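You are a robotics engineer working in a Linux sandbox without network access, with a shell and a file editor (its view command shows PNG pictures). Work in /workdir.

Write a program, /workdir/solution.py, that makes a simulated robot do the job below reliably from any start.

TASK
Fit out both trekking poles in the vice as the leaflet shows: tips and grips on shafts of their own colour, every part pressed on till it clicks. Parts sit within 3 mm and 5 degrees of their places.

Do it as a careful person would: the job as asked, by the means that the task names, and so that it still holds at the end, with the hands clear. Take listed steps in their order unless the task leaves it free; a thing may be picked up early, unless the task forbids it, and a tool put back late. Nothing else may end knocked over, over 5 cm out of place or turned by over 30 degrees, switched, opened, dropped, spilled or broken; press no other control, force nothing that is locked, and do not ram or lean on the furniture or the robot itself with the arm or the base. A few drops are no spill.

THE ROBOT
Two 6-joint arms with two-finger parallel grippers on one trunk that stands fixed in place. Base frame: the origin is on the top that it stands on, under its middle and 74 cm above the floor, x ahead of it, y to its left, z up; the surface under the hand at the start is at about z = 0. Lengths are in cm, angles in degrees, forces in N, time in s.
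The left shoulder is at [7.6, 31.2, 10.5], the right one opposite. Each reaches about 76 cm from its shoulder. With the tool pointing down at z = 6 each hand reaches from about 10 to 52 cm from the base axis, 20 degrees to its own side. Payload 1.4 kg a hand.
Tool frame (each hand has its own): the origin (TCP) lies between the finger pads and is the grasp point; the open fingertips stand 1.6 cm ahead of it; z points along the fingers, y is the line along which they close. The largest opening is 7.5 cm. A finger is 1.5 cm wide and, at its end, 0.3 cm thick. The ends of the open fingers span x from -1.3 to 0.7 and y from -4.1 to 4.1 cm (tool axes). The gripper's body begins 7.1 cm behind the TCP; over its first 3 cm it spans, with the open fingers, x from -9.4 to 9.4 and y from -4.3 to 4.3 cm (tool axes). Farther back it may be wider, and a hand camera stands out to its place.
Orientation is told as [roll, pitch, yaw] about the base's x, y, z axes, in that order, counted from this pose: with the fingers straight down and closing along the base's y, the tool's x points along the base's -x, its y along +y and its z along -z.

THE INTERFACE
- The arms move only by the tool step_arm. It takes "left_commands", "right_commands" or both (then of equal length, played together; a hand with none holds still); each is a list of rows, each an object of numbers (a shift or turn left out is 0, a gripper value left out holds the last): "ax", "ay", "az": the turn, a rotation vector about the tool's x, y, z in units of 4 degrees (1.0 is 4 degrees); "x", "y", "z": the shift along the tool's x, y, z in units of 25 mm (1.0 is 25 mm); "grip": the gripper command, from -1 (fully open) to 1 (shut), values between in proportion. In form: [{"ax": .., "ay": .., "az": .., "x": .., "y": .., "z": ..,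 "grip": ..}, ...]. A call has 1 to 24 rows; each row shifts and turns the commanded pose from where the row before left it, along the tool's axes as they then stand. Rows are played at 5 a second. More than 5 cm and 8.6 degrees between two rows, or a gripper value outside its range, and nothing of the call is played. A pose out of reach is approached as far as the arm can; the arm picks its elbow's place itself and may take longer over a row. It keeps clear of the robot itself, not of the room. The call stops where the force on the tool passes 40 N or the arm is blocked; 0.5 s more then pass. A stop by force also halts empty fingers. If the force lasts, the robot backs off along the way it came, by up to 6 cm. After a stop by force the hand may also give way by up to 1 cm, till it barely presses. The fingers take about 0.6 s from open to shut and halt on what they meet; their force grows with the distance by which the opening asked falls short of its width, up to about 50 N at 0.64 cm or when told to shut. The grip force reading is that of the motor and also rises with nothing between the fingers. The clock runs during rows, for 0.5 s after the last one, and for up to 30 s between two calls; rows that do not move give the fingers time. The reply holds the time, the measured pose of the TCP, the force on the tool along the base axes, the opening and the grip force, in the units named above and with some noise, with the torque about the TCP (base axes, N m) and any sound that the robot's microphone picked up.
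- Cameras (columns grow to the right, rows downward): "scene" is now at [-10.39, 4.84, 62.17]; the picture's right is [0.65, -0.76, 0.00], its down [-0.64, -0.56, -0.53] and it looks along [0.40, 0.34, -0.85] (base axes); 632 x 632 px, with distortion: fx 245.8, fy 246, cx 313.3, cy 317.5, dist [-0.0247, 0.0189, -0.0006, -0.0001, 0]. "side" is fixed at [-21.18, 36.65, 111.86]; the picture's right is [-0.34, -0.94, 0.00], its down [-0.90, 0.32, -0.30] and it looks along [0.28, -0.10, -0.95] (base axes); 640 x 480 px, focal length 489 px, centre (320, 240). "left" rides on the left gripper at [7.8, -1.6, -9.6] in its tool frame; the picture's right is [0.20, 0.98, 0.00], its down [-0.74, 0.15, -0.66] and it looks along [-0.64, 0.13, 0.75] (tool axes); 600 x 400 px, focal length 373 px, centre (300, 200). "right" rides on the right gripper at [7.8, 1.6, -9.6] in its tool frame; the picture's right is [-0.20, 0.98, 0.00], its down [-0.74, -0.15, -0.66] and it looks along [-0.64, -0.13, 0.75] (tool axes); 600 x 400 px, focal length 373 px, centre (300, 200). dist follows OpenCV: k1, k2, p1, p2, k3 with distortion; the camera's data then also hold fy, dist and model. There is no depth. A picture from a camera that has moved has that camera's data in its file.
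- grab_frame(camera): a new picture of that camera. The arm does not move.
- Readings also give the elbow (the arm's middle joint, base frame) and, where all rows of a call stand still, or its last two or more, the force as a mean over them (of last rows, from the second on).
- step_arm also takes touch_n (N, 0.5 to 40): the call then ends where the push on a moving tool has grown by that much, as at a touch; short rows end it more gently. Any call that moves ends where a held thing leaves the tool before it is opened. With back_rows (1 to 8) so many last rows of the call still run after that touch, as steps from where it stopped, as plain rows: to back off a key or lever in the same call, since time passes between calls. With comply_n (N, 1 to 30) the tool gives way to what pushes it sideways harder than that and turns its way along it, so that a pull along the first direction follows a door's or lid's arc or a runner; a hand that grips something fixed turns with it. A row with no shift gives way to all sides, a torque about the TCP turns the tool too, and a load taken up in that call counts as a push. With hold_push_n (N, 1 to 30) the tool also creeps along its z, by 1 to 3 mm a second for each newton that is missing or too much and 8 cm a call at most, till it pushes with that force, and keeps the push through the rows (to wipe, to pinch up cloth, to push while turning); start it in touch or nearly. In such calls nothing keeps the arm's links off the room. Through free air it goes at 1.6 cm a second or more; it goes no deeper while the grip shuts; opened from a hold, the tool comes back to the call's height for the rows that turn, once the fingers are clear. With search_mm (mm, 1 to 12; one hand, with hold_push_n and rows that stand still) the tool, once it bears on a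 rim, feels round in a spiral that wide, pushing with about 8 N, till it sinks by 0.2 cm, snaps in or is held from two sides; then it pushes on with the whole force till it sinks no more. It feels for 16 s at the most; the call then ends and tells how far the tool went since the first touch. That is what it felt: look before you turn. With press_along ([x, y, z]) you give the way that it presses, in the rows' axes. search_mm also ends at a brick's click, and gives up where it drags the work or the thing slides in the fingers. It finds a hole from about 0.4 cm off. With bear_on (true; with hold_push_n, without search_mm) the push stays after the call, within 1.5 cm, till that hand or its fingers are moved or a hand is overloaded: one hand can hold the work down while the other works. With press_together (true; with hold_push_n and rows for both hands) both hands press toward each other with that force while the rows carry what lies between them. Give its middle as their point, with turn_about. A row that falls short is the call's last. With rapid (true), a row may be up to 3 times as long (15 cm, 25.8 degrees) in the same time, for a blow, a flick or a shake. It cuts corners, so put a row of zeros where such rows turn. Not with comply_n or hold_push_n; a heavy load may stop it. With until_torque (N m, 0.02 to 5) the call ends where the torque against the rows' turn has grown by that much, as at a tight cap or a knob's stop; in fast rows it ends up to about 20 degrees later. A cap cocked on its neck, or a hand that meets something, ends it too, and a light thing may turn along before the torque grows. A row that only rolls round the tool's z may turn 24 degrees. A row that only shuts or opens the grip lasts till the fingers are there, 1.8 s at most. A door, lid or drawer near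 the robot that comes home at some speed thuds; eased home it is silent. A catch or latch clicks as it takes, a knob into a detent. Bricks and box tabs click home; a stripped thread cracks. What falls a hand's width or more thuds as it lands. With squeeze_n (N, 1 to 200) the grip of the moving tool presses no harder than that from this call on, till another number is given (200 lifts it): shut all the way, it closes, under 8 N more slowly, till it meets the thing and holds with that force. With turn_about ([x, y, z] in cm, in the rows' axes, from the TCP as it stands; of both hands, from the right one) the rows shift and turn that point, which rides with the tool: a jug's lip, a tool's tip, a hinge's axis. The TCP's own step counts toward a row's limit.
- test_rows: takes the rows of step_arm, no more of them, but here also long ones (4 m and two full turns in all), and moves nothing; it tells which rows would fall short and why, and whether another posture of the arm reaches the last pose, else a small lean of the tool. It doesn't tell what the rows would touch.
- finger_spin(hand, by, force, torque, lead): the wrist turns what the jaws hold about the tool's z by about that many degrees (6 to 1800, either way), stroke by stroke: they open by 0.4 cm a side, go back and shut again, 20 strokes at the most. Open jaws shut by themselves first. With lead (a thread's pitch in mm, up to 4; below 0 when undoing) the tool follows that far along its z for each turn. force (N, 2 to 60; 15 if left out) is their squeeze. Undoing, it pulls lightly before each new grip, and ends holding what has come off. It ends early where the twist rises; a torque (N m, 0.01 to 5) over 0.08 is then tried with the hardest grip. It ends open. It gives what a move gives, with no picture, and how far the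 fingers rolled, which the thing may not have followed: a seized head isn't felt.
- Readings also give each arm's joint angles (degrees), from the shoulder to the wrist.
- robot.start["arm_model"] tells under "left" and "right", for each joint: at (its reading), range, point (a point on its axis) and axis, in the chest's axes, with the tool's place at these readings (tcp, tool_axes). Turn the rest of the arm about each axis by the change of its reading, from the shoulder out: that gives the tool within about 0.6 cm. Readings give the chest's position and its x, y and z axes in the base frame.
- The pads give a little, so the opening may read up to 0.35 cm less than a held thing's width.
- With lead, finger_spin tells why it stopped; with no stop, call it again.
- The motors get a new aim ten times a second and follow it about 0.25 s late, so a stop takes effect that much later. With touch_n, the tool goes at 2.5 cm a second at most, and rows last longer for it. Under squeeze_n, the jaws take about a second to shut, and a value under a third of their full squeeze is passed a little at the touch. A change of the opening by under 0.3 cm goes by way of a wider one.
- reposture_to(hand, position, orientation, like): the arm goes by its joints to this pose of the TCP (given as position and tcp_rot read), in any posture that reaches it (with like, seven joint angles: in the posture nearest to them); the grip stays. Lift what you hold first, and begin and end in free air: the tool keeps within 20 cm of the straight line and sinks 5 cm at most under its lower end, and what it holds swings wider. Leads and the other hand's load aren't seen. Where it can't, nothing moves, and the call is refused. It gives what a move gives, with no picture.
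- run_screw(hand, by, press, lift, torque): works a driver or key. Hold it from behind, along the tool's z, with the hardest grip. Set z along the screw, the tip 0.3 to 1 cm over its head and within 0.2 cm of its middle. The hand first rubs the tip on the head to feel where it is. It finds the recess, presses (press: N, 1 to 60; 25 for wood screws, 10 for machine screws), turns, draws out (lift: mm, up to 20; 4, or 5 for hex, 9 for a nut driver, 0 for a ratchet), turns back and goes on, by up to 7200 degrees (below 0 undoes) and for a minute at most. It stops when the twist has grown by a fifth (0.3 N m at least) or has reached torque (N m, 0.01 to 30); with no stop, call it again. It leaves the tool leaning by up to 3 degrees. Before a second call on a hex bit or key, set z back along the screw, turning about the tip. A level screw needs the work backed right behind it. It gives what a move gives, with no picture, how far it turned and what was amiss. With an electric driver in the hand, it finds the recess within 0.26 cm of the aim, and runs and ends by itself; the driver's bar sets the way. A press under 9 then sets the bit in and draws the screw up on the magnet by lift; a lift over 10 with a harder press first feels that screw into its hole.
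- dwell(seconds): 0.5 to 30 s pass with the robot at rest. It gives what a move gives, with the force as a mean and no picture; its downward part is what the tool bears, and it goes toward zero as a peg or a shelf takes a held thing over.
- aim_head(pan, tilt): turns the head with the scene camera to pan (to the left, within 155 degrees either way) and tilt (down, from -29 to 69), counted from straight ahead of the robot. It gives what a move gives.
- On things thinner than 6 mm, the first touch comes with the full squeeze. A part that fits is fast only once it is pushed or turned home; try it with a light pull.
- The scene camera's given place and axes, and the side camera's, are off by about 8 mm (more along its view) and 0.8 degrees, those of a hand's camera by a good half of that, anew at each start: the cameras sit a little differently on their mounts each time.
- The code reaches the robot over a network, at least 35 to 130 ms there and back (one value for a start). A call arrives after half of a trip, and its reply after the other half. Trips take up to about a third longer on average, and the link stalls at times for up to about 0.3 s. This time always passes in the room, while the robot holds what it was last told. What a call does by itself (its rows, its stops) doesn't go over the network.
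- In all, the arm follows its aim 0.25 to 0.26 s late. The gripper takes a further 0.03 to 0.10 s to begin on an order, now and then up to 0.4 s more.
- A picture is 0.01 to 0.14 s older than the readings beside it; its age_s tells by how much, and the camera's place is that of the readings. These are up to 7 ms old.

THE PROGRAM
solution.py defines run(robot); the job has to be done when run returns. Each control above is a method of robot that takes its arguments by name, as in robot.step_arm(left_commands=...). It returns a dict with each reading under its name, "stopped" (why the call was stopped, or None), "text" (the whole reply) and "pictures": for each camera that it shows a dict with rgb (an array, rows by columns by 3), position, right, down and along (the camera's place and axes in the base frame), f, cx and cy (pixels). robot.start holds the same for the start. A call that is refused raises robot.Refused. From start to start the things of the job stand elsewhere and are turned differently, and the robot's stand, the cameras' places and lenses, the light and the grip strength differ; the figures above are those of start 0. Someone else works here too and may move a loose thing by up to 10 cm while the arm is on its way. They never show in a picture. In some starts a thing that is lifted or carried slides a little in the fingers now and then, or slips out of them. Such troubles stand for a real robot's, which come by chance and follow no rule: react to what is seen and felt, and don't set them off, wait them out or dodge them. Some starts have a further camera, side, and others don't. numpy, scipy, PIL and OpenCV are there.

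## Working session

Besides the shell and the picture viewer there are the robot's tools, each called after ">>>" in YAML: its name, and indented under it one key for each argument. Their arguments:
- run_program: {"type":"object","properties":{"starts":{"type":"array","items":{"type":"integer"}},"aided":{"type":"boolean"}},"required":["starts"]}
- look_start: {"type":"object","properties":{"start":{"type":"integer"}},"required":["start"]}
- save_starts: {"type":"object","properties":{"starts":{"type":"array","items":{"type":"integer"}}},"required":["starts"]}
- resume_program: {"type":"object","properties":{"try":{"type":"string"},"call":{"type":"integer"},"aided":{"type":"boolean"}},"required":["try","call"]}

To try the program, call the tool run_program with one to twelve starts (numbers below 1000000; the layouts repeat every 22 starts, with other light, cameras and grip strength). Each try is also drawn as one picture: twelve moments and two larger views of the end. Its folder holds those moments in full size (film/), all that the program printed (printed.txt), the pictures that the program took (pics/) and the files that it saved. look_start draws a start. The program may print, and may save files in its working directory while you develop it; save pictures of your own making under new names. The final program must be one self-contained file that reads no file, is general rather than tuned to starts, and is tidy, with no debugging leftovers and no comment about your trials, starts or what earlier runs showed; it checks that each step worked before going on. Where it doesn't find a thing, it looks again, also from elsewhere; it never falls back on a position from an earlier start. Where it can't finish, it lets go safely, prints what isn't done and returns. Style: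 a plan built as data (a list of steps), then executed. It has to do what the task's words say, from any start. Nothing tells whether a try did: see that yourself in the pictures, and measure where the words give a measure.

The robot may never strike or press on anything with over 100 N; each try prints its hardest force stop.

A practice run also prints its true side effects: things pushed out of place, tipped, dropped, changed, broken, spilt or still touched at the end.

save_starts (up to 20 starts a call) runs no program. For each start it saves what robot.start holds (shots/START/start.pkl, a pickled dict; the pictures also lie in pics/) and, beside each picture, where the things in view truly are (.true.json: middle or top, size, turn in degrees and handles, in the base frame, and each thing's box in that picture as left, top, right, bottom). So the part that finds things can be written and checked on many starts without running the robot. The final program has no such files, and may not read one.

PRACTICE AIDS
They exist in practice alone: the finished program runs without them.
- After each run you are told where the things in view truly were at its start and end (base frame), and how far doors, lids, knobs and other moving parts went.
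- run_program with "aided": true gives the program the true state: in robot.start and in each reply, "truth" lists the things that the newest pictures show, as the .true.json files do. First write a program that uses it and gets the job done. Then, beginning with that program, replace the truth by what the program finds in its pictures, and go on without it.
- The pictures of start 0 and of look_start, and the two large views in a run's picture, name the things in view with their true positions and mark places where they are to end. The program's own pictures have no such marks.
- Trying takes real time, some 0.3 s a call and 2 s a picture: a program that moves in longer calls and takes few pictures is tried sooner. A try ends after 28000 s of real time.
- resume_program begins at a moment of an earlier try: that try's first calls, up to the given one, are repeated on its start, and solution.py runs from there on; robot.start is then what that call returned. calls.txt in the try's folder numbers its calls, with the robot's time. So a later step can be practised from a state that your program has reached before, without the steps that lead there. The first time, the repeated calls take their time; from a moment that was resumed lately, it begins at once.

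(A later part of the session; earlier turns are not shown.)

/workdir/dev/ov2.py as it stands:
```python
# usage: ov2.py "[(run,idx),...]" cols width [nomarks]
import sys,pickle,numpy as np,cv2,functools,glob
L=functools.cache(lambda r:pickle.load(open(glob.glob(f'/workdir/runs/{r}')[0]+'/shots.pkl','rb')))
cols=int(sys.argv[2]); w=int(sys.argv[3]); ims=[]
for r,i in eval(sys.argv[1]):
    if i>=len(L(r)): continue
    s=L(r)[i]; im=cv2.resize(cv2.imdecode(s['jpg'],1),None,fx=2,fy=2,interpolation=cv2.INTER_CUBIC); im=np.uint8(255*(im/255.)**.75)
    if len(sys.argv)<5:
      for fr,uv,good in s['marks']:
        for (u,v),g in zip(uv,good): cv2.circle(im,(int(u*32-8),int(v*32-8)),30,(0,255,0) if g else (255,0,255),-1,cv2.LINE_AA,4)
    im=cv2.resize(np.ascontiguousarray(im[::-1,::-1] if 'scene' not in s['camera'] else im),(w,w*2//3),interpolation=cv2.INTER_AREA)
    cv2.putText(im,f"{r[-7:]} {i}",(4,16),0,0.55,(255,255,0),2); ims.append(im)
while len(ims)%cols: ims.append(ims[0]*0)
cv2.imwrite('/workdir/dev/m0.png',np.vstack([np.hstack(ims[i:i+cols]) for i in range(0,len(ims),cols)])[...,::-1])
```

```bash
cd /workdir && for r in 56 59; do echo == $r; awk '/^shove blue/{on=1} on{print} /^lose/{on=0}' runs/026_start$r/log.txt | grep -v "^route\|^lose\|shading" | sed "s/{'touch_n': \([0-9]*\)}/T\1/; s/  */ /g" | cut -c1-150; done; grep -A14 -m1 "^blue foot: there is no place" -B12 runs/026_start59/log.txt | cut -c1-200 | uniq -c
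```

```text
== 56
shove blue foot
 refused: uld meet the robot's body; short by 2.8 cm and 11.0 degrees; no clear posture reaches the last pose from here)
 refused: ould meet the robot's body; short by 1.5 cm and 3.0 degrees; no clear posture reaches the last pose from here)
 refused: uld meet the robot's body; short by 1.6 cm and 10.0 degrees; no clear posture reaches the last pose from here)
 refused: ould meet the robot's body; short by 1.5 cm and 4.0 degrees; no clear posture reaches the last pose from here)
 #460 t=967 R 3 rows [ 10.29 -18.88 9.95] F [-0.7 -0.8 -1.2] w 7.5 0.0 
 #461 t=971 R 18 rows [ 22.01 -27.68 15.6 ] F [-0.9 0. -0.7] w 7.5 0.1 
 #462 t=975 R 18 rows [ 16.99 -45.6 21.88] F [-0.3 2.8 -2. ] w 7.5 0.1 
 refused: m would meet the other arm; short by 1.5 cm and 2.0 degrees; no clear posture reaches the last pose from here)
 refused: m would meet the other arm; short by 3.3 cm and 5.0 degrees; no clear posture reaches the last pose from here)
 refused: m would meet the other arm; short by 1.5 cm and 2.0 degrees; no clear posture reaches the last pose from here)
 refused: m would meet the other arm; short by 1.0 cm and 1.0 degrees; no clear posture reaches the last pose from here)
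 refused: would meet the other arm; short by 11.4 cm and 10.0 degrees; no clear posture reaches the last pose from here)
 refused: aches the last pose from here; it does with the tool turned by [4.0, 10.0, -10.0] degrees about the base axes)
 #470 t=984 L 1 rows grip 1.00 [20.41 42.31 22.02] F [ 0.6 -1. 0.2] w 0.0 45.2 
 #471 t=994 L 18 rows [22.97 23.87 20.29] F [-0.5 -0.1 -2.5] w 0.0 45.3 
 #472 t=998 L 18 rows [ 8.92 12.27 19. ] F [ 1.5 -0.1 0.7] w 0.0 45.4 
 #473 t=1003 L 20 rows [ 13.76 -21.93 13.85] F [-1.8 5. -1.1] w 0.0 45.2 
 #474 t=1004 L 6 rows [ 13.67 -21.81 6.95] F [ 1.2 -2.8 0.5] w 0.0 45.1 
 pic118 part [ 0.22 -0.08 -0.25 0.28 0.07 -0.06] ok 0.94 n=34 
 #476 t=1010 L 20 rows T8 [ 13.74 -22. 3.27] F [0.1 0. 0.3] w 0.0 45.4 
 #477 t=1012 L 24 rows T10 [ 12.31 -22.1 3.11] F [ 2. -2.8 0.2] w 0.0 45.4 {'left hand out of reach, approached as far as the arm can': "row 9 (row 9:
shove blue foot
 refused: ould meet the robot's body; short by 1.4 cm and 3.0 degrees; no clear posture reaches the last pose from here)
 #567 t=1229 R 1 rows grip 1.00 [ 10.02 -18.8 7.68] F [ 0. 0.1 -0.2] w 0.0 46.5 
 #568 t=1230 R 4 rows [ 10.57 -17.75 10.02] F [-0.8 -1.1 -0.5] w 0.0 45.5 
 #569 t=1235 R 20 rows [ 14.38 -20.16 10.02] F [-0.8 -0.2 -0.2] w 0.0 45.7 
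 #570 t=1236 R 4 rows [ 12.88 -22.05 6.16] F [0.8 1.9 1.6] w 0.0 45.7 
 pic151 part [ 0.04 -0.09 0.03 0.12 0.14 0.31] ok 1.00 n=39 
 #572 t=1242 R 21 rows T8 [ 12.75 -22.17 2.29] F [ 0.6 -0.3 1.5] w 0.0 45.6 
 #573 t=1244 R 24 rows T10 [ 11.12 -21.26 2.17] F [ 1. -0.9 0.4] w 0.0 46.2 {'right hand out of reach, approached as far as the arm can': "row 8 (row 
== 59
shove blue tip
 #233 t=446 R 1 rows grip 1.00 [ 5.65 -51.72 8.56] F [-1. 0. -0.2] w 0.01 45.9 
 #234 t=450 R 11 rows [ 6.93 -55.83 10.08] F [-0.4 -1.6 1. ] w 0.01 46.5 
 #235 t=451 R 4 rows [ 6.91 -55.77 7.55] F [ 0.2 -0.8 0.1] w 0.01 46.2 
 pic67 part [ 0.05 0.29 0.06 -0.08 -0.06 -0.16] ok 0.96 n=117 
 #237 t=456 R 21 rows T8 [ 6.73 -55.92 3.43] F [ 2. 2.6 -0.6] w 0.01 46.3 
 #238 t=460 R 24 rows T10 [ 6.32 -54.29 3.84] F [ 0.3 -0.1 0.4] w 0.01 46.4 {'stopped': "stopped in row 14 (right hand): the force on the tool changed
shove blue tip
 #253 t=492 R 1 rows grip 1.00 [ 5.7 -51.42 8.55] F [ 0.7 -0.2 0.1] w 0.0 45.7 
 #254 t=495 R 11 rows [ 7.03 -56.04 10.07] F [-0.8 -1.5 0.1] w 0.0 45.7 
 #255 t=497 R 4 rows [ 6.86 -56.03 7.58] F [ 0.6 -2. 1.1] w 0.0 46.0 
 pic72 part [ 0.07 0.14 0.03 -0.01 -0.15 -0.18] ok 0.96 n=118 
 #257 t=502 R 21 rows T8 [ 6.7 -56.18 3.73] F [0.5 0.1 0.6] w 0.0 45.9 
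 #258 t=505 R 24 rows T10 [ 6.28 -54.5 3.82] F [0.5 0.7 0.7] w 0.0 45.2 {'stopped': "stopped in row 15 (right hand): the force on the tool changed by 
shove blue tip
 #273 t=537 R 1 rows grip 1.00 [ 5.66 -51.43 8.55] F [ 0.4 -0.5 -0.1] w 0.01 43.1 
 #274 t=540 R 10 rows [ 6.9 -55.98 10.02] F [-0.1 -0.6 -0.9] w 0.01 43.8 
 #275 t=542 R 4 rows [ 6.86 -55.97 7.69] F [ 0.4 -0.2 1.6] w 0.01 43.3 
 pic77 part [ 0.03 0.1 0.03 0.04 -0.08 -0.08] ok 0.96 n=116 
 #277 t=547 R 21 rows T8 [ 6.73 -56.06 3.36] F [-1. -0.1 0.5] w 0.01 43.1 
 #278 t=552 R 24 rows T10 [ 5.66 -50.4 3.28] F [ 1.2 -3.3 6. ] w 0.01 43.5 
shove blue tip
 #304 t=600 R 1 rows grip 1.00 [ 5.42 -40.49 12.34] F [ 0.4 0.2 -0.9] w 0.0 42.4 
 #305 t=603 R 10 rows [ 5.45 -40.41 18.86] F [-1.1 1.7 -1.6] w 0.0 42.4 
 #306 t=606 R 13 rows [ 4.63 -52.37 19.01] F [ 0.2 1.3 -0.2] w 0.0 42.7 
 #307 t=609 R 8 rows [ 4.76 -52.5 7.1 ] F [-2.2 -1.9 1.1] w 0.0 42.0 
 pic86 part [ 0. -0. 0. 0. -0. 0.] FAILED 0.00 n=9 
 #309 t=614 R 20 rows T8 [ 4.57 -52.48 3.14] F [-0.8 0.7 1.3] w 0.0 42.7 
MOVED right peg board [ 4.5 -49.3 -81. ] [ 4. -47.6 -82. ] call 310
 #310 t=619 R 24 rows T10 [ 3.45 -46.4 3.33] F [-0.1 -2.2 3.6] w 0.0 42.5 
shove blue foot
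 #640 t=1183 R 1 rows grip 1.00 [ 1.84 -50.42 8.93] F [-0.3 0.1 0.1] w 0.0 46.2 
 #641 t=1187 R 18 rows [ 1.05 -45.87 9.91] F [-0.6 -0.7 0.8] w 0.0 45.9 
 #642 t=1189 R 4 rows [ 1.04 -45.81 7.27] F [-0.8 0.4 0.5] w 0.0 45.3 
 pic183 part [ 0.07 -0.01 0.02 0.09 0.1 -0.03] ok 0.98 n=43 
 #644 t=1194 R 21 rows T8 [ 0.71 -45.35 3.84] F [-0.8 0. -0.1] w 0.0 45.9 {'stopped': "stopped in row 21 (right hand): the force on the tool changed b
shove blue foot
 #658 t=1217 R 5 rows [ 0.92 -49.2 16.18] F [ 0.3 1.6 -2. ] w 7.5 0.0 
 #659 t=1221 R 16 rows [ 14.49 -47.45 18.82] F [-0.6 0.2 0.6] w 7.5 0.0 
 #660 t=1225 R 16 rows [ 23.33 -38.06 21.66] F [ 0.1 -0.2 -0.2] w 7.5 0.0 
      2 TROUBLE in take no hand could get at it
      1 blue foot: no hand could get at it
      1 recover blue foot
      1   #661 t=1228 L 11 rows   [24.26 32.97 24.78] F [1.  0.  1.2] w 6.42 0.0 
      1 route [24.78 22.  ]
      1 take blue foot
      1 measure blue 17
      1 route [24.78 22.  ]
      1 TROUBLE in measure there is no place to look from
      2 TROUBLE in take there is no place to look from
      1 blue foot: there is no place to look from
      1 recover blue foot
      1   #662 t=1230 L 8 rows   [24.35 33.   27.21] F [-0.4 -0.1 -1.4] w 6.42 0.1 
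      1 route [27.21 22.  ]
      1 take blue foot
      1 measure blue 17
      1 route [27.21 22.  ]
      1 TROUBLE in measure there is no place to look from
      2 TROUBLE in take there is no place to look from
      1 blue foot: there is no place to look from
      1 recover blue foot
      1   #663 t=1233 L 8 rows   [24.29 33.12 29.34] F [ 1.1 -0.7  2. ] w 6.42 0.0 
      1 route [29.34 22.  ]
      1 take blue foot
```

```bash
cd /workdir && python3 dev/ov2.py "[('026_start61',50),('026_start61',54),('026_start56',117),('026_start56',120),('026_start59',66),('026_start59',67),('026_start59',182),('026_start59',183),('026_start59',187)]" 3 560
```

```text
(no output)
```

View /workdir/dev/m0.png

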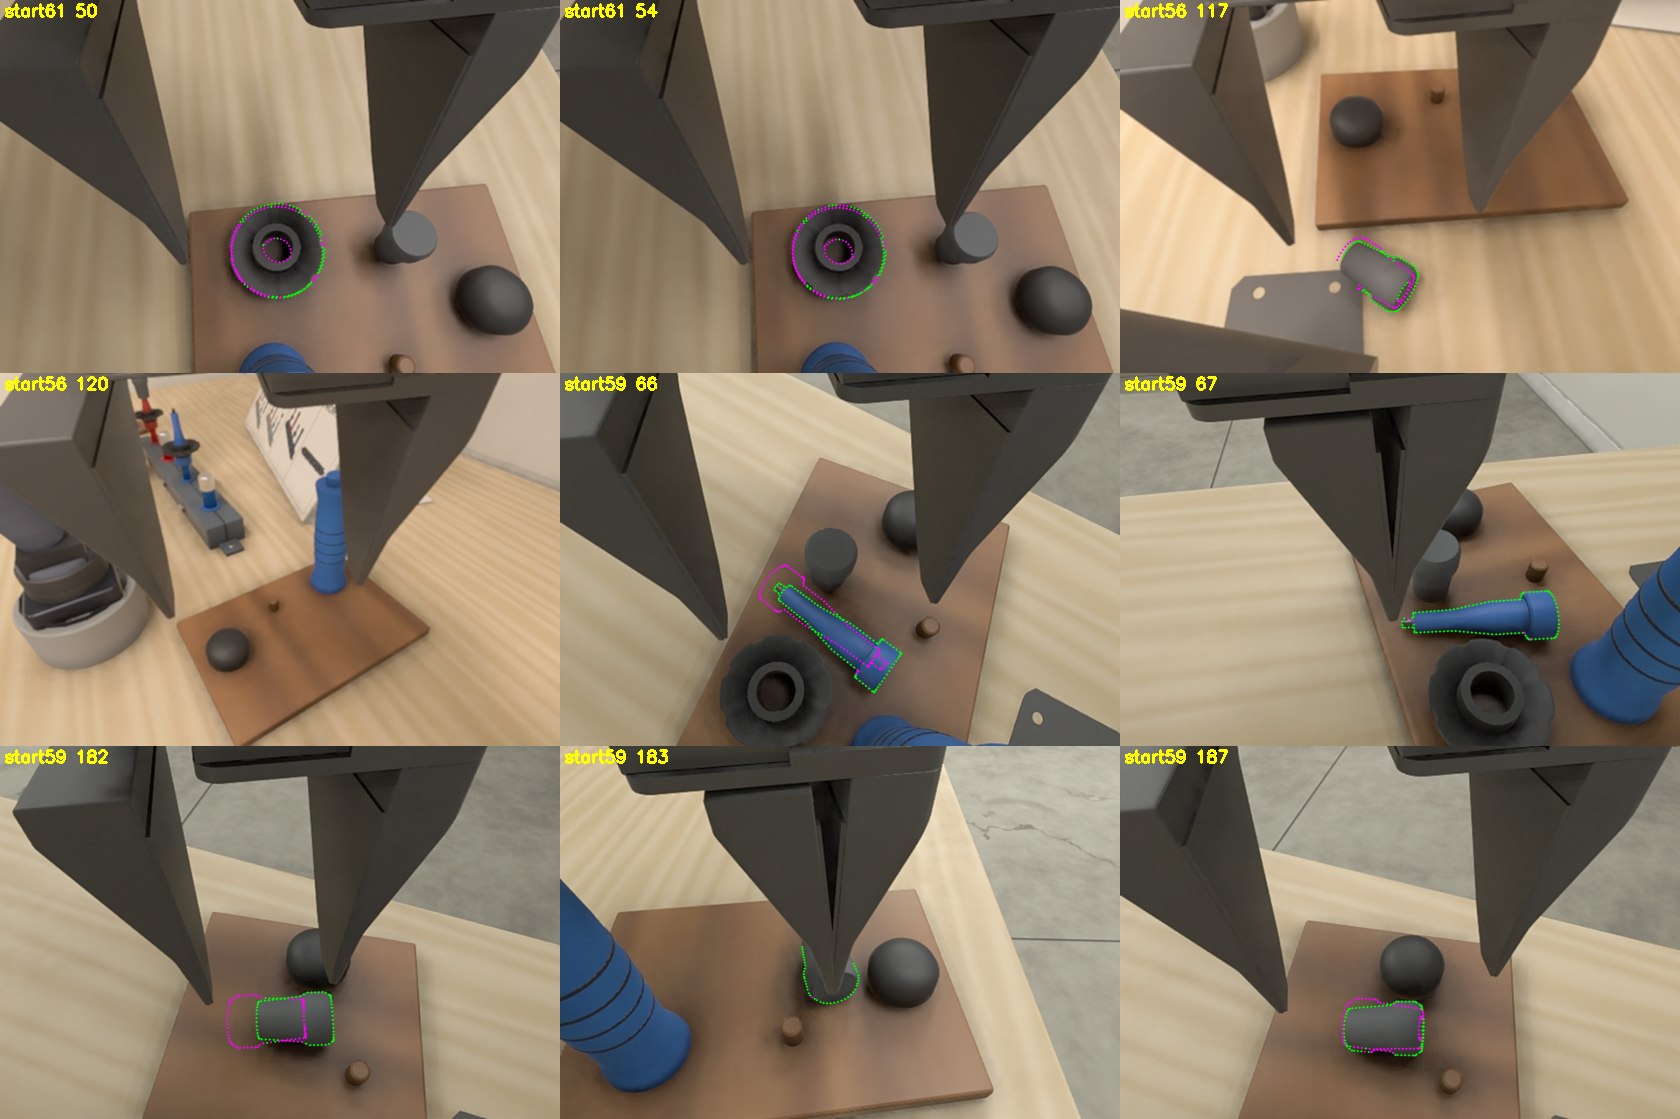

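```bash
cd /workdir; wc -l src/*.py; cat src/p7_job.py
```

```text
  188 src/p1_geometry.py
  128 src/p2_solids.py
  107 src/p3_bench.py
  229 src/p4_pictures.py
  182 src/p5_belief.py
  124 src/p5b_stray.py
  236 src/p6_arm.py
  618 src/p7_job.py
 1812 total


# ---------------------------------------------------------------- choosing how to move a part

@dataclass
class Kind:
    """How a kind of part is held and where it goes."""
    stub: str       # the stub whose pile it joins
    entry: float    # the height of what it goes over
    seat: float     # the height of its foot once it is home
    holds: tuple    # how far above its foot the pads take it; the first is the one for pressing it on
    opening: float  # how far the fingers open around it
    above: float    # from how far above the hand comes down on it
    rests: tuple    # the tilts at which it can lie, also propped up
    halfway: float  # the tilt at which it is let go when it cannot be stood up in one move


KINDS = {'tip': Kind('thin', 7.5, 5.8, (2.05, 3.4, 5.2, 6.2), 3.6, 3.0, (0, 18, 78, 97), 97),
         'basket': Kind('thin', 13.0, 6.95, (1.2,), 6.4, 2.0, (0, 25, 155, 180), 80),
         'foot': Kind('thin', 13.0, 10.55, (2.3, 2.9), 4.3, 2.8, (0, 82, 180), 82),
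         'grip': Kind('thick', 7.5, 4.5, (5.8, 3.5, 8), 5.8, 3.0, (0, 15, 78, 91), 91),
         'cap': Kind('thick', 16.4, 15.5, (1.15,), 5.3, 2.4, (0, 25, 90, 150, 180), 90)}
PARTS = [f'{colour} {kind}' for kind in KINDS for colour in COLOURS]
TWISTS = np.arange(-112, 113, 7)


def holding(hold, lean):
    """The tool's pose in the frame of a part that it holds."""
    return pointing((0, 0, hold), 0, lean) @ shift(0.25, 0, -0.9)


def threading(stub, spec, way, height):
    """The pose of a part at a height over its stub.

    The way is (yaw, swing, slant): well above its seat, a loose ring may be swung and slanted to spare the wrist.
    """
    yaw, swing, slant = way
    share = np.interp(height - spec.seat, (3, 6), (0, 1))
    return standing(*stub[:2], yaw + share * swing) @ shift(z=height + 0.8) @ turn('y', -share * slant) @ shift(z=-0.8)


def peek(options):
    """The cost of the first of some options, and all of them again; None if there are none."""
    first = next(options, None)
    return first and (first[0], itertools.chain([first], options))


class Planner:
    """The ways in which an arm can take a part from where it is now, and put it elsewhere."""

    def __init__(self, arm, part):
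        belief, (colour, kind) = arm.belief, part.split()
        self.arm, self.spec, self.shape = arm, KINDS[kind], belief.things[part].shape
        self.source, self.stub = belief.pose(part), belief.pose(f'{colour} {self.spec.stub} stub')[:3, 3]
        self.tall = [solid for name, solid in belief.solids().items() if name.endswith('grip') and name != part]
        self.cloud, points = arm.obstacles([part]), moved(self.source, self.shape.cloud)
        self.middle, self.floor, self.upright = points.mean(0), points[:, 2].min(), abs(self.source[2, 2]) > 0.98
        beside = lambda point, radius: np.linalg.norm((self.cloud - point)[:, :2], axis=1) < radius
        pile = beside(self.stub, 2.7) & (self.cloud[:, 2] > VICE_TOP + 0.1)
        self.around_stub = self.cloud[~pile]
        ground = beside(self.middle, self.shape.bound + 4) & (self.cloud[:, 2] < self.floor + 0.4)
        self.around_source = self.cloud[~ground]
        spots = moved(belief.pose('vice'), grid(np.arange(-10, 30, 3), np.arange(-57, 58, 3), (0,)))
        spots = spots[np.abs(arm.reach(spots) - 31) < 17]
        low = np.r_[self.cloud[self.cloud[:, 2] < 8], arm.body.own['base']]
        free = cKDTree(low[:, :2]).query(spots[:, :2])[0]
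        costs = np.linalg.norm(spots - self.stub, axis=1) / 5 + np.maximum(0, 11 - free)
        self.spots = [(costs[i], spots[i]) for i in np.argsort(costs) if free[i] > 5][:24]

    def grasps(self, holds):
        """Yields (lean on the part, the tool's pose in the part's frame, the yaws at which it can be taken so)."""
        along = bearing(self.source[:3, 2])
        yaws = self.arm.facing(self.middle) + TWISTS if self.upright else (along, along + 180)
        for hold, lean in itertools.product(holds, range(-175, 181, 5)):
            fitting = [yaw for yaw in yaws if -36 < wrapped(lean - tilt_of(self.source, yaw)) < 51]
            if fitting:
                frame = respun(self.source, fitting[0])
                tool = frame @ holding(hold, lean)
                spare = lowest(tool, self.arm.body.tips) - self.floor - 0.15
                yield lean, inverse(frame) @ shift(z=max(0, -spare)) @ tool, fitting

    def takes(self, hand, yaws):
        """Options to take the part, by yaw and opening.

        It costs to twist the wrist, to have a grip stand in the view, and to open the fingers less, as for a
        part that lies in a gap.
        """
        points, candidates = moved(self.source, self.shape.cloud[::5]), []
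        for yaw in yaws:
            tool = respun(self.source, yaw) @ hand
            eye = (tool @ self.arm.mount)[:3, 3]
            hidden = np.mean(cast(self.tall, eye, unit(points - eye))[0] < np.linalg.norm(points - eye, axis=1) - 0.5)
            cost = abs(wrapped(yaw - self.arm.facing(self.middle))) / 30 + 6 * hidden
            candidates.append((cost, [shift(z=self.spec.above) @ tool, tool], yaw))
        openings = [(0, self.spec.opening)] + [(8, self.shape.width(hand[2, 3]) + 1)] * (not self.upright)
        options = [self.arm.options([(cost + more, poses, (yaw, opening)) for cost, poses, yaw in candidates],
                                    self.around_source, opening) for more, opening in openings]
        return heapq.merge(*options, key=lambda option: option[0])

    def mounts(self, hand):
        """Options to press the part on, by way. The hand must lean so that its camera sees the stub from above."""
        lean, spec, candidates = -tilt_of(hand @ DOWN, 0), self.spec, []
        cost = abs(lean) / 3 + max(0, lean - 25) / 2 + (self.arm.reach(self.stub) / 22) ** 2
        slants = (0, 9) if spec.entry > spec.seat + 6 else (0,)
        for twist, slant in itertools.product(TWISTS if -14 < lean < 44 else (), slants):
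            way = self.arm.facing(self.stub) + twist, -np.clip(twist, -4 * slant, 4 * slant), slant
            poses = [threading(self.stub, spec, way, z) @ hand for z in (spec.entry + 1.5, spec.seat - 0.5)]
            candidates.append((cost + abs(twist) / 20 + slant / 2, poses, way))
        return self.arm.options(candidates, self.around_stub, spec.opening)

    def stands(self, hand, tilt):
        """Options to let the part go at a tilt, on a free spot from which it is easy to take again, by its pose."""
        arm, lean, candidates = self.arm, -tilt_of(hand @ DOWN, 0), []
        tilt = math.copysign(tilt, lean)
        tool = self.shape.resting(np.zeros(3), 0, tilt) @ hand
        fall = max(0, 0.7 - lowest(tool, arm.body.corners), 0.1 - lowest(tool, arm.body.tips))
        if fall > (2.5 if tilt else 0.4):
            return iter(())
        for (cost, spot), twist in itertools.product(self.spots, (0, -30, 30, -60, 60, -90, 90)):
            yaw = arm.facing(spot) + twist
            pose = self.shape.resting(spot + fall * UP, yaw, tilt)
            heading = bearing(-pose[:3, 2]) if tilt % 180 else arm.facing(spot)
            poses = [shift(z=2.5) @ pose @ hand, pose @ hand, pointing(spot + 2.5 * UP, heading, 42 if tilt else 15)]
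            candidates.append((cost + abs(twist) / 30 + 8 * fall, poses, pose))
        return arm.options(candidates, self.cloud, self.spec.opening)

    def puts(self, hand, aim):
        """Options to bring the part onto its stub (aim 0) or leave it upright, halfway or upside down (1 to 3)."""
        return self.stands(hand, (0, self.spec.halfway, 180)[aim - 1]) if aim else self.mounts(hand)

    def moves(self, aim):
        """Yields (cost, the tool's pose in the part's frame, options to take it, options to put it)."""
        for lean, hand, yaws in self.grasps(self.spec.holds if aim else self.spec.holds[:1]):
            if aim or -14 < lean < 44:
                takes = peek(self.takes(hand, yaws))
                puts = takes and peek(self.puts(hand, aim))
                if puts:
                    yield takes[0] + puts[0], hand, takes[1], puts[1]

    def shoves(self):
        """Options to push the part into the open with shut fingers, by the tool's pose behind it and the stroke."""
        arm, candidates = self.arm, []
        points, others = moved(self.source, self.shape.cloud), cKDTree(self.around_source)
        for heading in range(0, 360, 20):
            way = turn('z', heading)[:3, 0]
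            gaps = [others.query(points + way * distance)[0].min() for distance in (0, 2, 4, 6)]
            if min(gaps) > min(gaps[0] - 0.3, 1):
                behind = np.r_[(self.middle + way * (((points - self.middle) @ way).min() - 1.3))[:2], self.floor + 0.6]
                cost = 3 * max(0, 6 - gaps[-1]) + abs(arm.reach(self.middle + 6 * way) - 28) / 2
                for twist, lean in itertools.product(range(-90, 91, 30), (0, 20, 40)):
                    tool = pointing(behind, arm.facing(behind) + twist, lean) @ shift(z=-1.6)
                    poses = [shift(z=4) @ tool, tool, shift(*7 * way) @ tool]
                    candidates.append((cost + abs(twist) / 60, poses, (tool, 7 * way)))
        return arm.options(candidates, self.around_source, 0.1)


# ---------------------------------------------------------------- the job

class Fitter:
    def __init__(self, robot):
        self.robot, self.belief = robot, Belief()
        self.arms, self.arm = [Arm(robot, side, self.belief) for side in SIDES], None
        self.last_seen, self.finds, self.troubles, self.attempts, self.patience = {}, [], 0, 0, 0

    def whim(self):
        """A random cost that grows with the troubles over a part, so that what keeps failing is done in another way."""
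        return 1.5 * np.clip(self.troubles - 1, 0, 8) * self.belief.random.normal()

    # ------------------------------------------------------------ looking

    def survey(self, scene, frames=('vice', 'leaflet', *COLOURS)):
        """Find frames roughly in a picture of the scene camera; returns whether all of them show well."""
        found = []
        for frame in frames:
            y = self.belief.pose('vice')[1, 3]
            area = {'vice': (5, 40, -45, 45), 'leaflet': (28, 56, y - 25, y + 25),
                    'red': (-5, 45, y + 18, y + 55), 'blue': (-5, 45, y - 55, y - 18)}[frame]
            found.append(self.spot(frame, scene, scene.given, area))
        return all(found)

    def spot(self, frame, picture, camera, area):
        """Start a frame afresh where it shows best in an area; returns whether it shows well."""
        kinds = [kind for kind in KINDS if frame in COLOURS and self.belief.things[f'{frame} {kind}'].frame == frame]
        yaws = np.arange(-30, 31, 1.5) if frame == 'vice' else np.arange(-60, 61, 4)
        screens = [solid for arm in self.arms for solid in arm.solids(arm.q) if frame == 'leaflet']
        *place, score = find(picture, camera, stencil(frame, kinds), area, yaws, screens)
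        if score > 0.45 or frame not in self.belief.rests:
            self.belief.attach(frame, 'base', standing(*place), spread(1.5, 1.5, 0, 0, 0, 2 if frame == 'vice' else 5))
        return score > 0.45

    def overview(self):
        """A picture of the scene camera with the arms out of its way."""
        self.park()
        return Picture(self.robot.grab_frame(camera='scene'), 'scene')

    def view(self, target, height, aside=False):
        """A picture from where the hand camera sees a point well, with the fingers at least so high."""
        arm, cloud, candidates = self.arm, self.arm.obstacles(), []
        arm.back_out()
        out = (target - arm.linkage.base)[:2]
        around = cloud[np.linalg.norm((cloud - target)[:, :2], axis=1) > 3]
        screens = cKDTree(around[around[:, 2] > target[2] + 1.5])
        for up, lean, back, twist in grid((0, 2, 4, 7, 10), (-35, -20, -8, 0, 10, 20, 30), (0, 3, 6, 9, 13, 18),
                                          (-35, 0, 20, 50)):
            spot = np.r_[target[:2] - unit(out) * min(back, np.linalg.norm(out) - 11), height + up]
            tool = pointing(spot, bearing(out) + twist * arm.linkage.sign, lean)
            seen = moved(inverse(tool @ arm.mount), target)
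            passes = screens.query(np.linspace(target, (tool @ arm.mount)[:3, 3], 12)[2:])[0].min()
            cost = np.linalg.norm(seen) + 40 * np.linalg.norm(seen[:2] / seen[2]) + 6 * max(0, 2.5 - passes)
            cost += max(0, -8 - lean) / 4 + 8 * ((abs(twist) > 30) != aside) + self.whim() / 3
            candidates.append((cost, [tool], None))
        found = arm.first_allowed(arm.options(candidates, cloud, wanted=4), 20)
        if not found:
            raise Trouble('there is no place to look from')
        arm.travel(found[1][0])
        return arm.photo()

    def lose(self, part):
        self.last_seen[part] = self.belief.pose(part)[:3, 3] * (1, 1, 0)
        self.belief.things[part].frame = 'lost'

    def check(self, picture, frame):
        """Fit a frame and return how well its things show; it is a trouble if a board lacks one of its parts."""
        shares = self.belief.fit(picture, frame)
        if np.median([*shares.values()] or [0]) < 0.45:
            return {}
        for part in PARTS:
            if frame in COLOURS and shares.get(part, 1) < 0.2 and self.belief.in_view(picture, part):
                self.lose(part)
                raise Trouble(f'the {part} has been moved')
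        return shares

    def see_leaflet(self, picture):
        """Fit the leaflet if it shows. It stands loose, so its place is never taken for certain."""
        if self.belief.fit(picture, 'leaflet', 0.5):
            self.belief.loosen('leaflet', spread(0.3, 0.3, 0, 0, 0, 1))

    def measure(self, frame, target, height):
        """Look at a point of the vice or a board and fit that frame; where it is not as thought, find it again."""
        belief = self.belief
        for attempt in range(3):
            picture = self.view(moved(belief.pose(frame), target), height, attempt == 1)
            if self.check(picture, frame):
                return self.see_leaflet(picture)
            x, y, _ = belief.pose(frame)[:3, 3]
            area = x - 13, x + 13, y - 13, y + 13
            if self.spot(frame, picture, belief.pose(picture.camera), area) and self.check(picture, frame):
                return
            self.survey(self.overview(), [frame])
        raise Trouble(f'the {frame} frame is not to be found')

    def use(self, arm):
        """Make an arm the working one; the first time, tune its joints on the vice and its camera on its fingers."""
        if self.arm not in (None, arm):
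            self.arm.rest()
        self.arm = arm
        if arm.tuned:
            return
        spots = grid((0,), np.arange(-13, 7) * arm.linkage.sign, (4,))
< truncated lines 270-317 >
...belief.things[part].shape, KINDS[part.split()[1]].rests
        search = Search(belief, self.last_seen[part])
        for view in range(views):
            with contextlib.suppress(Trouble):
                if view == 4:
                    search.note(Evidence(belief, self.overview(), shape), False)
                target, hinted = search.next_spot()
                if target is None:
                    break
                self.use(self.nearest(target))
                self.arm.open_to(7.5)
                picture = self.view(target + UP, target[2] + max(shape.top, 4) + 5 if hinted else 17, hinted == 2)
                for frame in ('vice', *COLOURS):
                    belief.fit(picture, frame)
                self.see_leaflet(picture)
                evidence = Evidence(belief, picture, shape)
                search.note(evidence, True)
                guesses = [('base', pose, spread(0.3, 0.3, 0.2, 5, 5, 5)) for cell, spot in evidence.patches()
                           if np.linalg.norm(spot - target) < 6 and count_near(spot, self.finds) < 3
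                           for pose in evidence.poses(cell, spot, tilts)]
                if belief.settle(picture, part, guesses, 0.65) and self.confirm(part):
                    self.finds.append(moved(belief.pose(part), shape.middle))
                    return True
        self.finds = []
        return False

    def locate(self, part):
        """See that a part is where it is thought to be, or else find it; first find what else has been moved."""
        belief, thing = self.belief, self.belief.things[part]
        for other in [name for name in self.last_seen if name != part and belief.things[name].frame == 'lost']:
            stray = belief.things[other]
            stray.frame, stray.at = ('base', belief.pose(other)) if self.seek(other, 4) else ('missing', shift())
        if thing.frame in COLOURS:
            move = self.choose(part)
            self.use(move[0] if move else self.nearest(belief.pose(part)[:3, 3]))
            return self.measure(thing.frame, thing.at[:3, 3] / 2, 17)
        if thing.frame in ('part', 'base'):
            self.last_seen[part] = belief.pose(part)[:3, 3] * (1, 1, 0)
            if self.confirm(part):
                return
        for colour in COLOURS:
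            if np.linalg.norm(belief.pose(colour)[:3, 3] - self.last_seen[part]) < 11:
                self.measure(colour, UP, 17)
        if not (self.seek_on_stub(part) or self.seek(part, 50)):
            self.patience -= 6
            raise Trouble('it is nowhere to be seen')

    def see_held(self, picture, part):
        """Measure how the part sits in the fingers, even if it has slid; returns whether it shows."""
        held = inverse(self.arm.tool()) @ self.belief.pose(part)
        guesses = [(self.arm.side, held @ shift(z=-slid), spread(0.15 * doubt, 0.05, 0.15 * doubt, 1, 2 * doubt, 0))
                   for doubt, slid in ((1, 0), (3, 0), (8, 0), (6, 2.5), (6, 5))]
        return self.belief.settle(picture, part, guesses[:1], 0.72) or self.belief.settle(picture, part, guesses)

    def see_at_vice(self, picture, part):
        """Measure the held part and the vice in one picture; returns whether both show."""
        return self.see_held(picture, part) and bool(self.belief.fit(picture, 'vice'))

    # ------------------------------------------------------------ handling

    def choose(self, part):
        """The best move of a part, if any: the arm, the tool's pose in the part's frame, the yaw and the opening."""
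        planners = [Planner(arm, part) for arm in self.arms]
        for aim in range(4):
            moves = [(cost + 4 * (planner.arm is not self.arm) + self.whim(), planner.arm, *rest)
                     for planner in planners for cost, *rest in planner.moves(aim)]
            for _, arm, hand, takes, puts in sorted(moves, key=lambda move: move[0]):
                if arm is not self.arm:
                    self.park()
                take = arm.first_allowed(takes, 5)
                if take and arm.first_allowed(puts, 5):
                    return arm, hand, *take[2]
        return None

    def shove(self, part):
        """Push a loose part out of a tight spot."""
        for arm in sorted(self.arms, key=lambda arm: arm.reach(self.belief.pose(part)[:3, 3])):
            self.use(arm)
            found = arm.first_allowed(Planner(arm, part).shoves())
            if found:
                _, path, (tool, stroke) = found
                arm.open_to(0)
                arm.travel(path[0])
                self.belief.fit(arm.photo(), 'part')
                if not arm.feel(tool, 8):
                    arm.feel(shift(*stroke) @ tool, 10)
                break
        self.lose(part)

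    def steer(self, goal, look, within):
        """Go gently to a pose that the pictures keep correcting."""
        for _ in range(4):
            self.arm.slide(goal(), touch_n=15)
            look(self.arm.photo())
            distance, angle = apart(self.arm.tool(), goal())
            if distance < within and angle < 10 * within:
                return

    def take(self, part):
        """Get a part into the fingers and lift it clear."""
        belief, thing, spec = self.belief, self.belief.things[part], KINDS[part.split()[1]]
        self.locate(part)
        move = self.choose(part)
        if not move:
            if thing.frame == 'part' and not self.on_stub(part):
                self.shove(part)
            raise Trouble('no hand could get at it')
        arm, hand, yaw, opening = move
        self.use(arm)
        arm.open_to(opening)
        carrier = thing.frame
        grasp = lambda up: shift(z=up) @ respun(belief.pose(part), yaw) @ hand
        look = lambda picture: self.check(picture, carrier)
        arm.travel(arm.joints_for(grasp(spec.above)))
        if not look(arm.photo()):
            self.lose(part)
            raise Trouble('it is not where it should be')
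        self.steer(lambda: grasp(1), look, 0.2)
        self.steer(lambda: grasp(0), look, 0.15)
        held = inverse(arm.tool()) @ respun(belief.pose(part), yaw)
        arm.open_to(0)
        if not 0.6 < arm.opening < thing.shape.width(hand[2, 3]) + 1:
            arm.open_to(opening)
            self.lose(part)
            raise Trouble('the fingers did not close on it')
        held[1, 3], self.finds, self.attempts = 0, [], 0
        belief.attach('part', arm.side, held, spread(0.15, 0.05, 0.15, 1, 2, 0))
        thing.frame, thing.at, arm.load, arm.trail = 'part', shift(), Block('robot', thing.shape.cloud), []
        if not self.on_stub(part):
            arm.slide(shift(z=3) @ arm.tool(), 0.5)
        picture = arm.photo()
        self.see_held(picture, part)
        if carrier in COLOURS:
            belief.loosen(carrier, spread(0.2, 0.2, 0, 0, 0, 1))
            belief.fit(picture, carrier)

    def stub(self, part):
        colour, kind = part.split()
        return self.belief.pose(f'{colour} {KINDS[kind].stub} stub')[:3, 3]

    def on_stub(self, part):
        """Whether a part is threaded onto its stub, and not just hanging askew from its top."""
        axis, foot = self.belief.pose(part)[:3, 2:].T
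        depth = KINDS[part.split()[1]].entry - foot[2]
        return np.linalg.norm((foot - self.stub(part))[:2]) < 0.8 and depth > (-0.2 if axis[2] > 0.975 else 1)

    def hand(self):
        return inverse(self.belief.pose('part')) @ self.arm.tool()

    def put(self, part):
        """Press the held part on or, if that does not work as it is held, let it go on the table for a better hold."""
        if self.on_stub(part):
            return self.press(part, (bearing(self.belief.pose(part)[:3, 0]), 0, 0))
        planner = Planner(self.arm, part)
        for aim in range(1 if self.attempts >= 3 else 0, 4):
            found = self.arm.first_allowed(planner.puts(self.hand(), aim))
            if found:
                self.troubles += aim > 1
                return self.set_down(part, found[2]) if aim else self.mount(part, found[2])
        raise Trouble('there is nowhere to put it')

    def let_go(self, part):
        """Open the fingers, draw them off a little, and note where the part stays."""
        self.belief.attach('part', 'base', self.belief.pose(part), spread(0.1, 0.1, 0.3, 1, 1, 1))
        self.arm.load = None
        self.arm.open_to(KINDS[part.split()[1]].opening)
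        self.arm.slide(shift(z=1.5) @ self.arm.tool())

    def set_down(self, part, pose):
        """Lower the held part onto the table, from higher up if it is not known how it hangs."""
        arm, above = self.arm, lambda height: shift(z=height) @ pose @ self.hand()
        height = 2.5 if self.see_held(arm.photo(), part) else 7
        arm.travel(arm.joints_for(above(height)))
        self.see_held(arm.photo(), part)
        if not arm.feel(above(0.6), 12):
            arm.feel(above(-0.1), 6)
        self.let_go(part)

    def over_stub(self, part, way, height):
        """The pose of the tool that holds the part at a height over its stub."""
        return threading(self.stub(part), KINDS[part.split()[1]], way, height) @ self.hand()

    def mount(self, part, way):
        """Carry the held part over its stub, line the two up by sight, and press it on."""
        arm, spec = self.arm, KINDS[part.split()[1]]
        look = lambda picture: self.see_at_vice(picture, part)
        self.attempts += 1
        arm.travel(arm.joints_for(self.over_stub(part, way, spec.entry + 1.5)))
        if not look(arm.photo()):
            raise Trouble('it does not show over its stub')
        self.steer(lambda: self.over_stub(part, way, spec.entry + 0.4), look, 0.1)
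        if spec.entry > spec.seat + 4:
            self.steer(lambda: self.over_stub(part, way, spec.seat + 3), look, 0.1)
        self.press(part, way)

    def press(self, part, way):
        """Push the held part down its stub till it clicks, then let go and see that it sits."""
        arm, belief, (colour, kind) = self.arm, self.belief, part.split()
        spec, push = KINDS[kind], 0.2
        for _ in range(20):
            height, force = belief.pose(part)[2, 3], arm.read('force')[2]
            if belief.clicked or force > 26 or push > 2:
                break
            if height > spec.seat + 0.7 and force < 6:
                arm.feel(self.over_stub(part, way, spec.seat + 0.3), 12)
            elif arm.play(arm.rows(arm.line(shift(z=-push) @ arm.tool(), 0.1))):
                break
            elif belief.pose(part)[2, 3] > height - 0.05:
                push *= 1.5
        if not (belief.clicked or self.holds_fast(part, way)):
            raise Trouble('it did not click')
        if kind == 'foot':
            self.straighten(part)
        self.let_go(part)
        belief.things[part].frame, belief.things[part].at = 'vice', shift(0, STUBS[colour, spec.stub], spec.seat)
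        belief.fit(arm.photo(), 'vice')

    def straighten(self, part):
        """Bring the held top of a pile back over the middle of its stub, on which the pile has some play."""
        arm, belief = self.arm, self.belief
        for _ in range(4):
            if not self.see_at_vice(arm.photo(), part):
                return
            off = (self.stub(part) - moved(belief.pose(part), belief.things[part].shape.middle)) * (1, 1, 0)
            if not 0.08 < np.linalg.norm(off) < 0.5 or arm.feel(shift(*0.8 * off) @ arm.tool(), 8):
                return

    def holds_fast(self, part, way):
        """Draw the held part off its stub; returns whether it resists that, down on its seat."""
        spec = KINDS[part.split()[1]]
        self.arm.slide(shift(z=0.3) @ self.arm.tool(), 0.2)
        for _ in range(2):
            if not self.arm.feel(self.over_stub(part, way, spec.entry + 1), 18):
                return False
        return self.belief.pose(part)[2, 3] < spec.seat + 0.5

    def recover(self, part):
        """After a trouble, get the hand clear, and trust what is known a little less."""
        arm = self.arm
        if arm is None:
            return
        if self.belief.things[part].frame == 'part' and self.belief.rests['part'][0] in SIDES and not arm.load:
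            self.lose(part)
        for frame in ('vice', *COLOURS):
            self.belief.loosen(frame, spread(0.3, 0.3, 0, 0, 0, 0.7))
        if not (arm.load and self.on_stub(part)):
            arm.glide(arm.raised(arm.q, arm.tool()[2, 3] + 3), 0.6)
            arm.back_out()

    # ------------------------------------------------------------ the steps of the plan

    def begin(self):
        sure = self.survey(Picture(self.robot.start, 'scene'))
        for arm in self.arms:
            arm.glide(arm.raised(arm.q, 18))
            arm.glide(arm.raised(arm.q, 22, (19, 19)))
        self.park()
        if not sure:
            self.survey(self.overview())

    def fit_out(self, part):
        """Get a part home, going on from wherever it is after each trouble."""
        self.troubles, self.patience, self.belief.clicked, trouble = 0, 20, False, None
        while self.patience > 0:
            self.patience -= 1
            try:
                if trouble:
                    trouble = None
                    self.recover(part)
                if not (self.arm and self.arm.load):
                    self.take(part)
                self.put(part)
            except (Trouble, self.robot.Refused) as error:
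                self.troubles, trouble = self.troubles + 1, error
                print(f'{part}: {error}')
            if self.belief.things[part].frame == 'vice':
                return
        raise Trouble(trouble or 'it cannot be brought onto its stub')

    def park(self):
        for arm in sorted(self.arms, key=lambda arm: arm is not self.arm):
            arm.rest()

    def give_up(self):
        """Lay down what is held and take the hands clear, as far as that can be done."""
        self.attempts = 3
        held = [part for part in PARTS if self.belief.things[part].frame == 'part' and self.arm.load]
        steps = [functools.partial(step, part) for part in held
                 for step in ([self.let_go] if self.on_stub(part) else [self.recover, self.put])]
        for step in [*steps, self.park]:
            try:
                step()
            except (Trouble, self.robot.Refused) as error:
                print(f'While giving up: {error}')


PLAN = ([('survey the bench', Fitter.begin)]
        + [(f'fit the {part}', Fitter.fit_out, part) for part in PARTS]
        + [('take the hands clear', Fitter.park)])


def run(robot):
    fitter = Fitter(robot)
    for index, (name, step, *arguments) in enumerate(PLAN):
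        try:
            step(fitter, *arguments)
        except (Trouble, robot.Refused) as error:
            print(f'Could not {name}: {error}.')
            fitter.give_up()
            print('Not done:', ', '.join(left[0] for left in PLAN[index:]))
            return
    print('Both poles are fitted out.')
```

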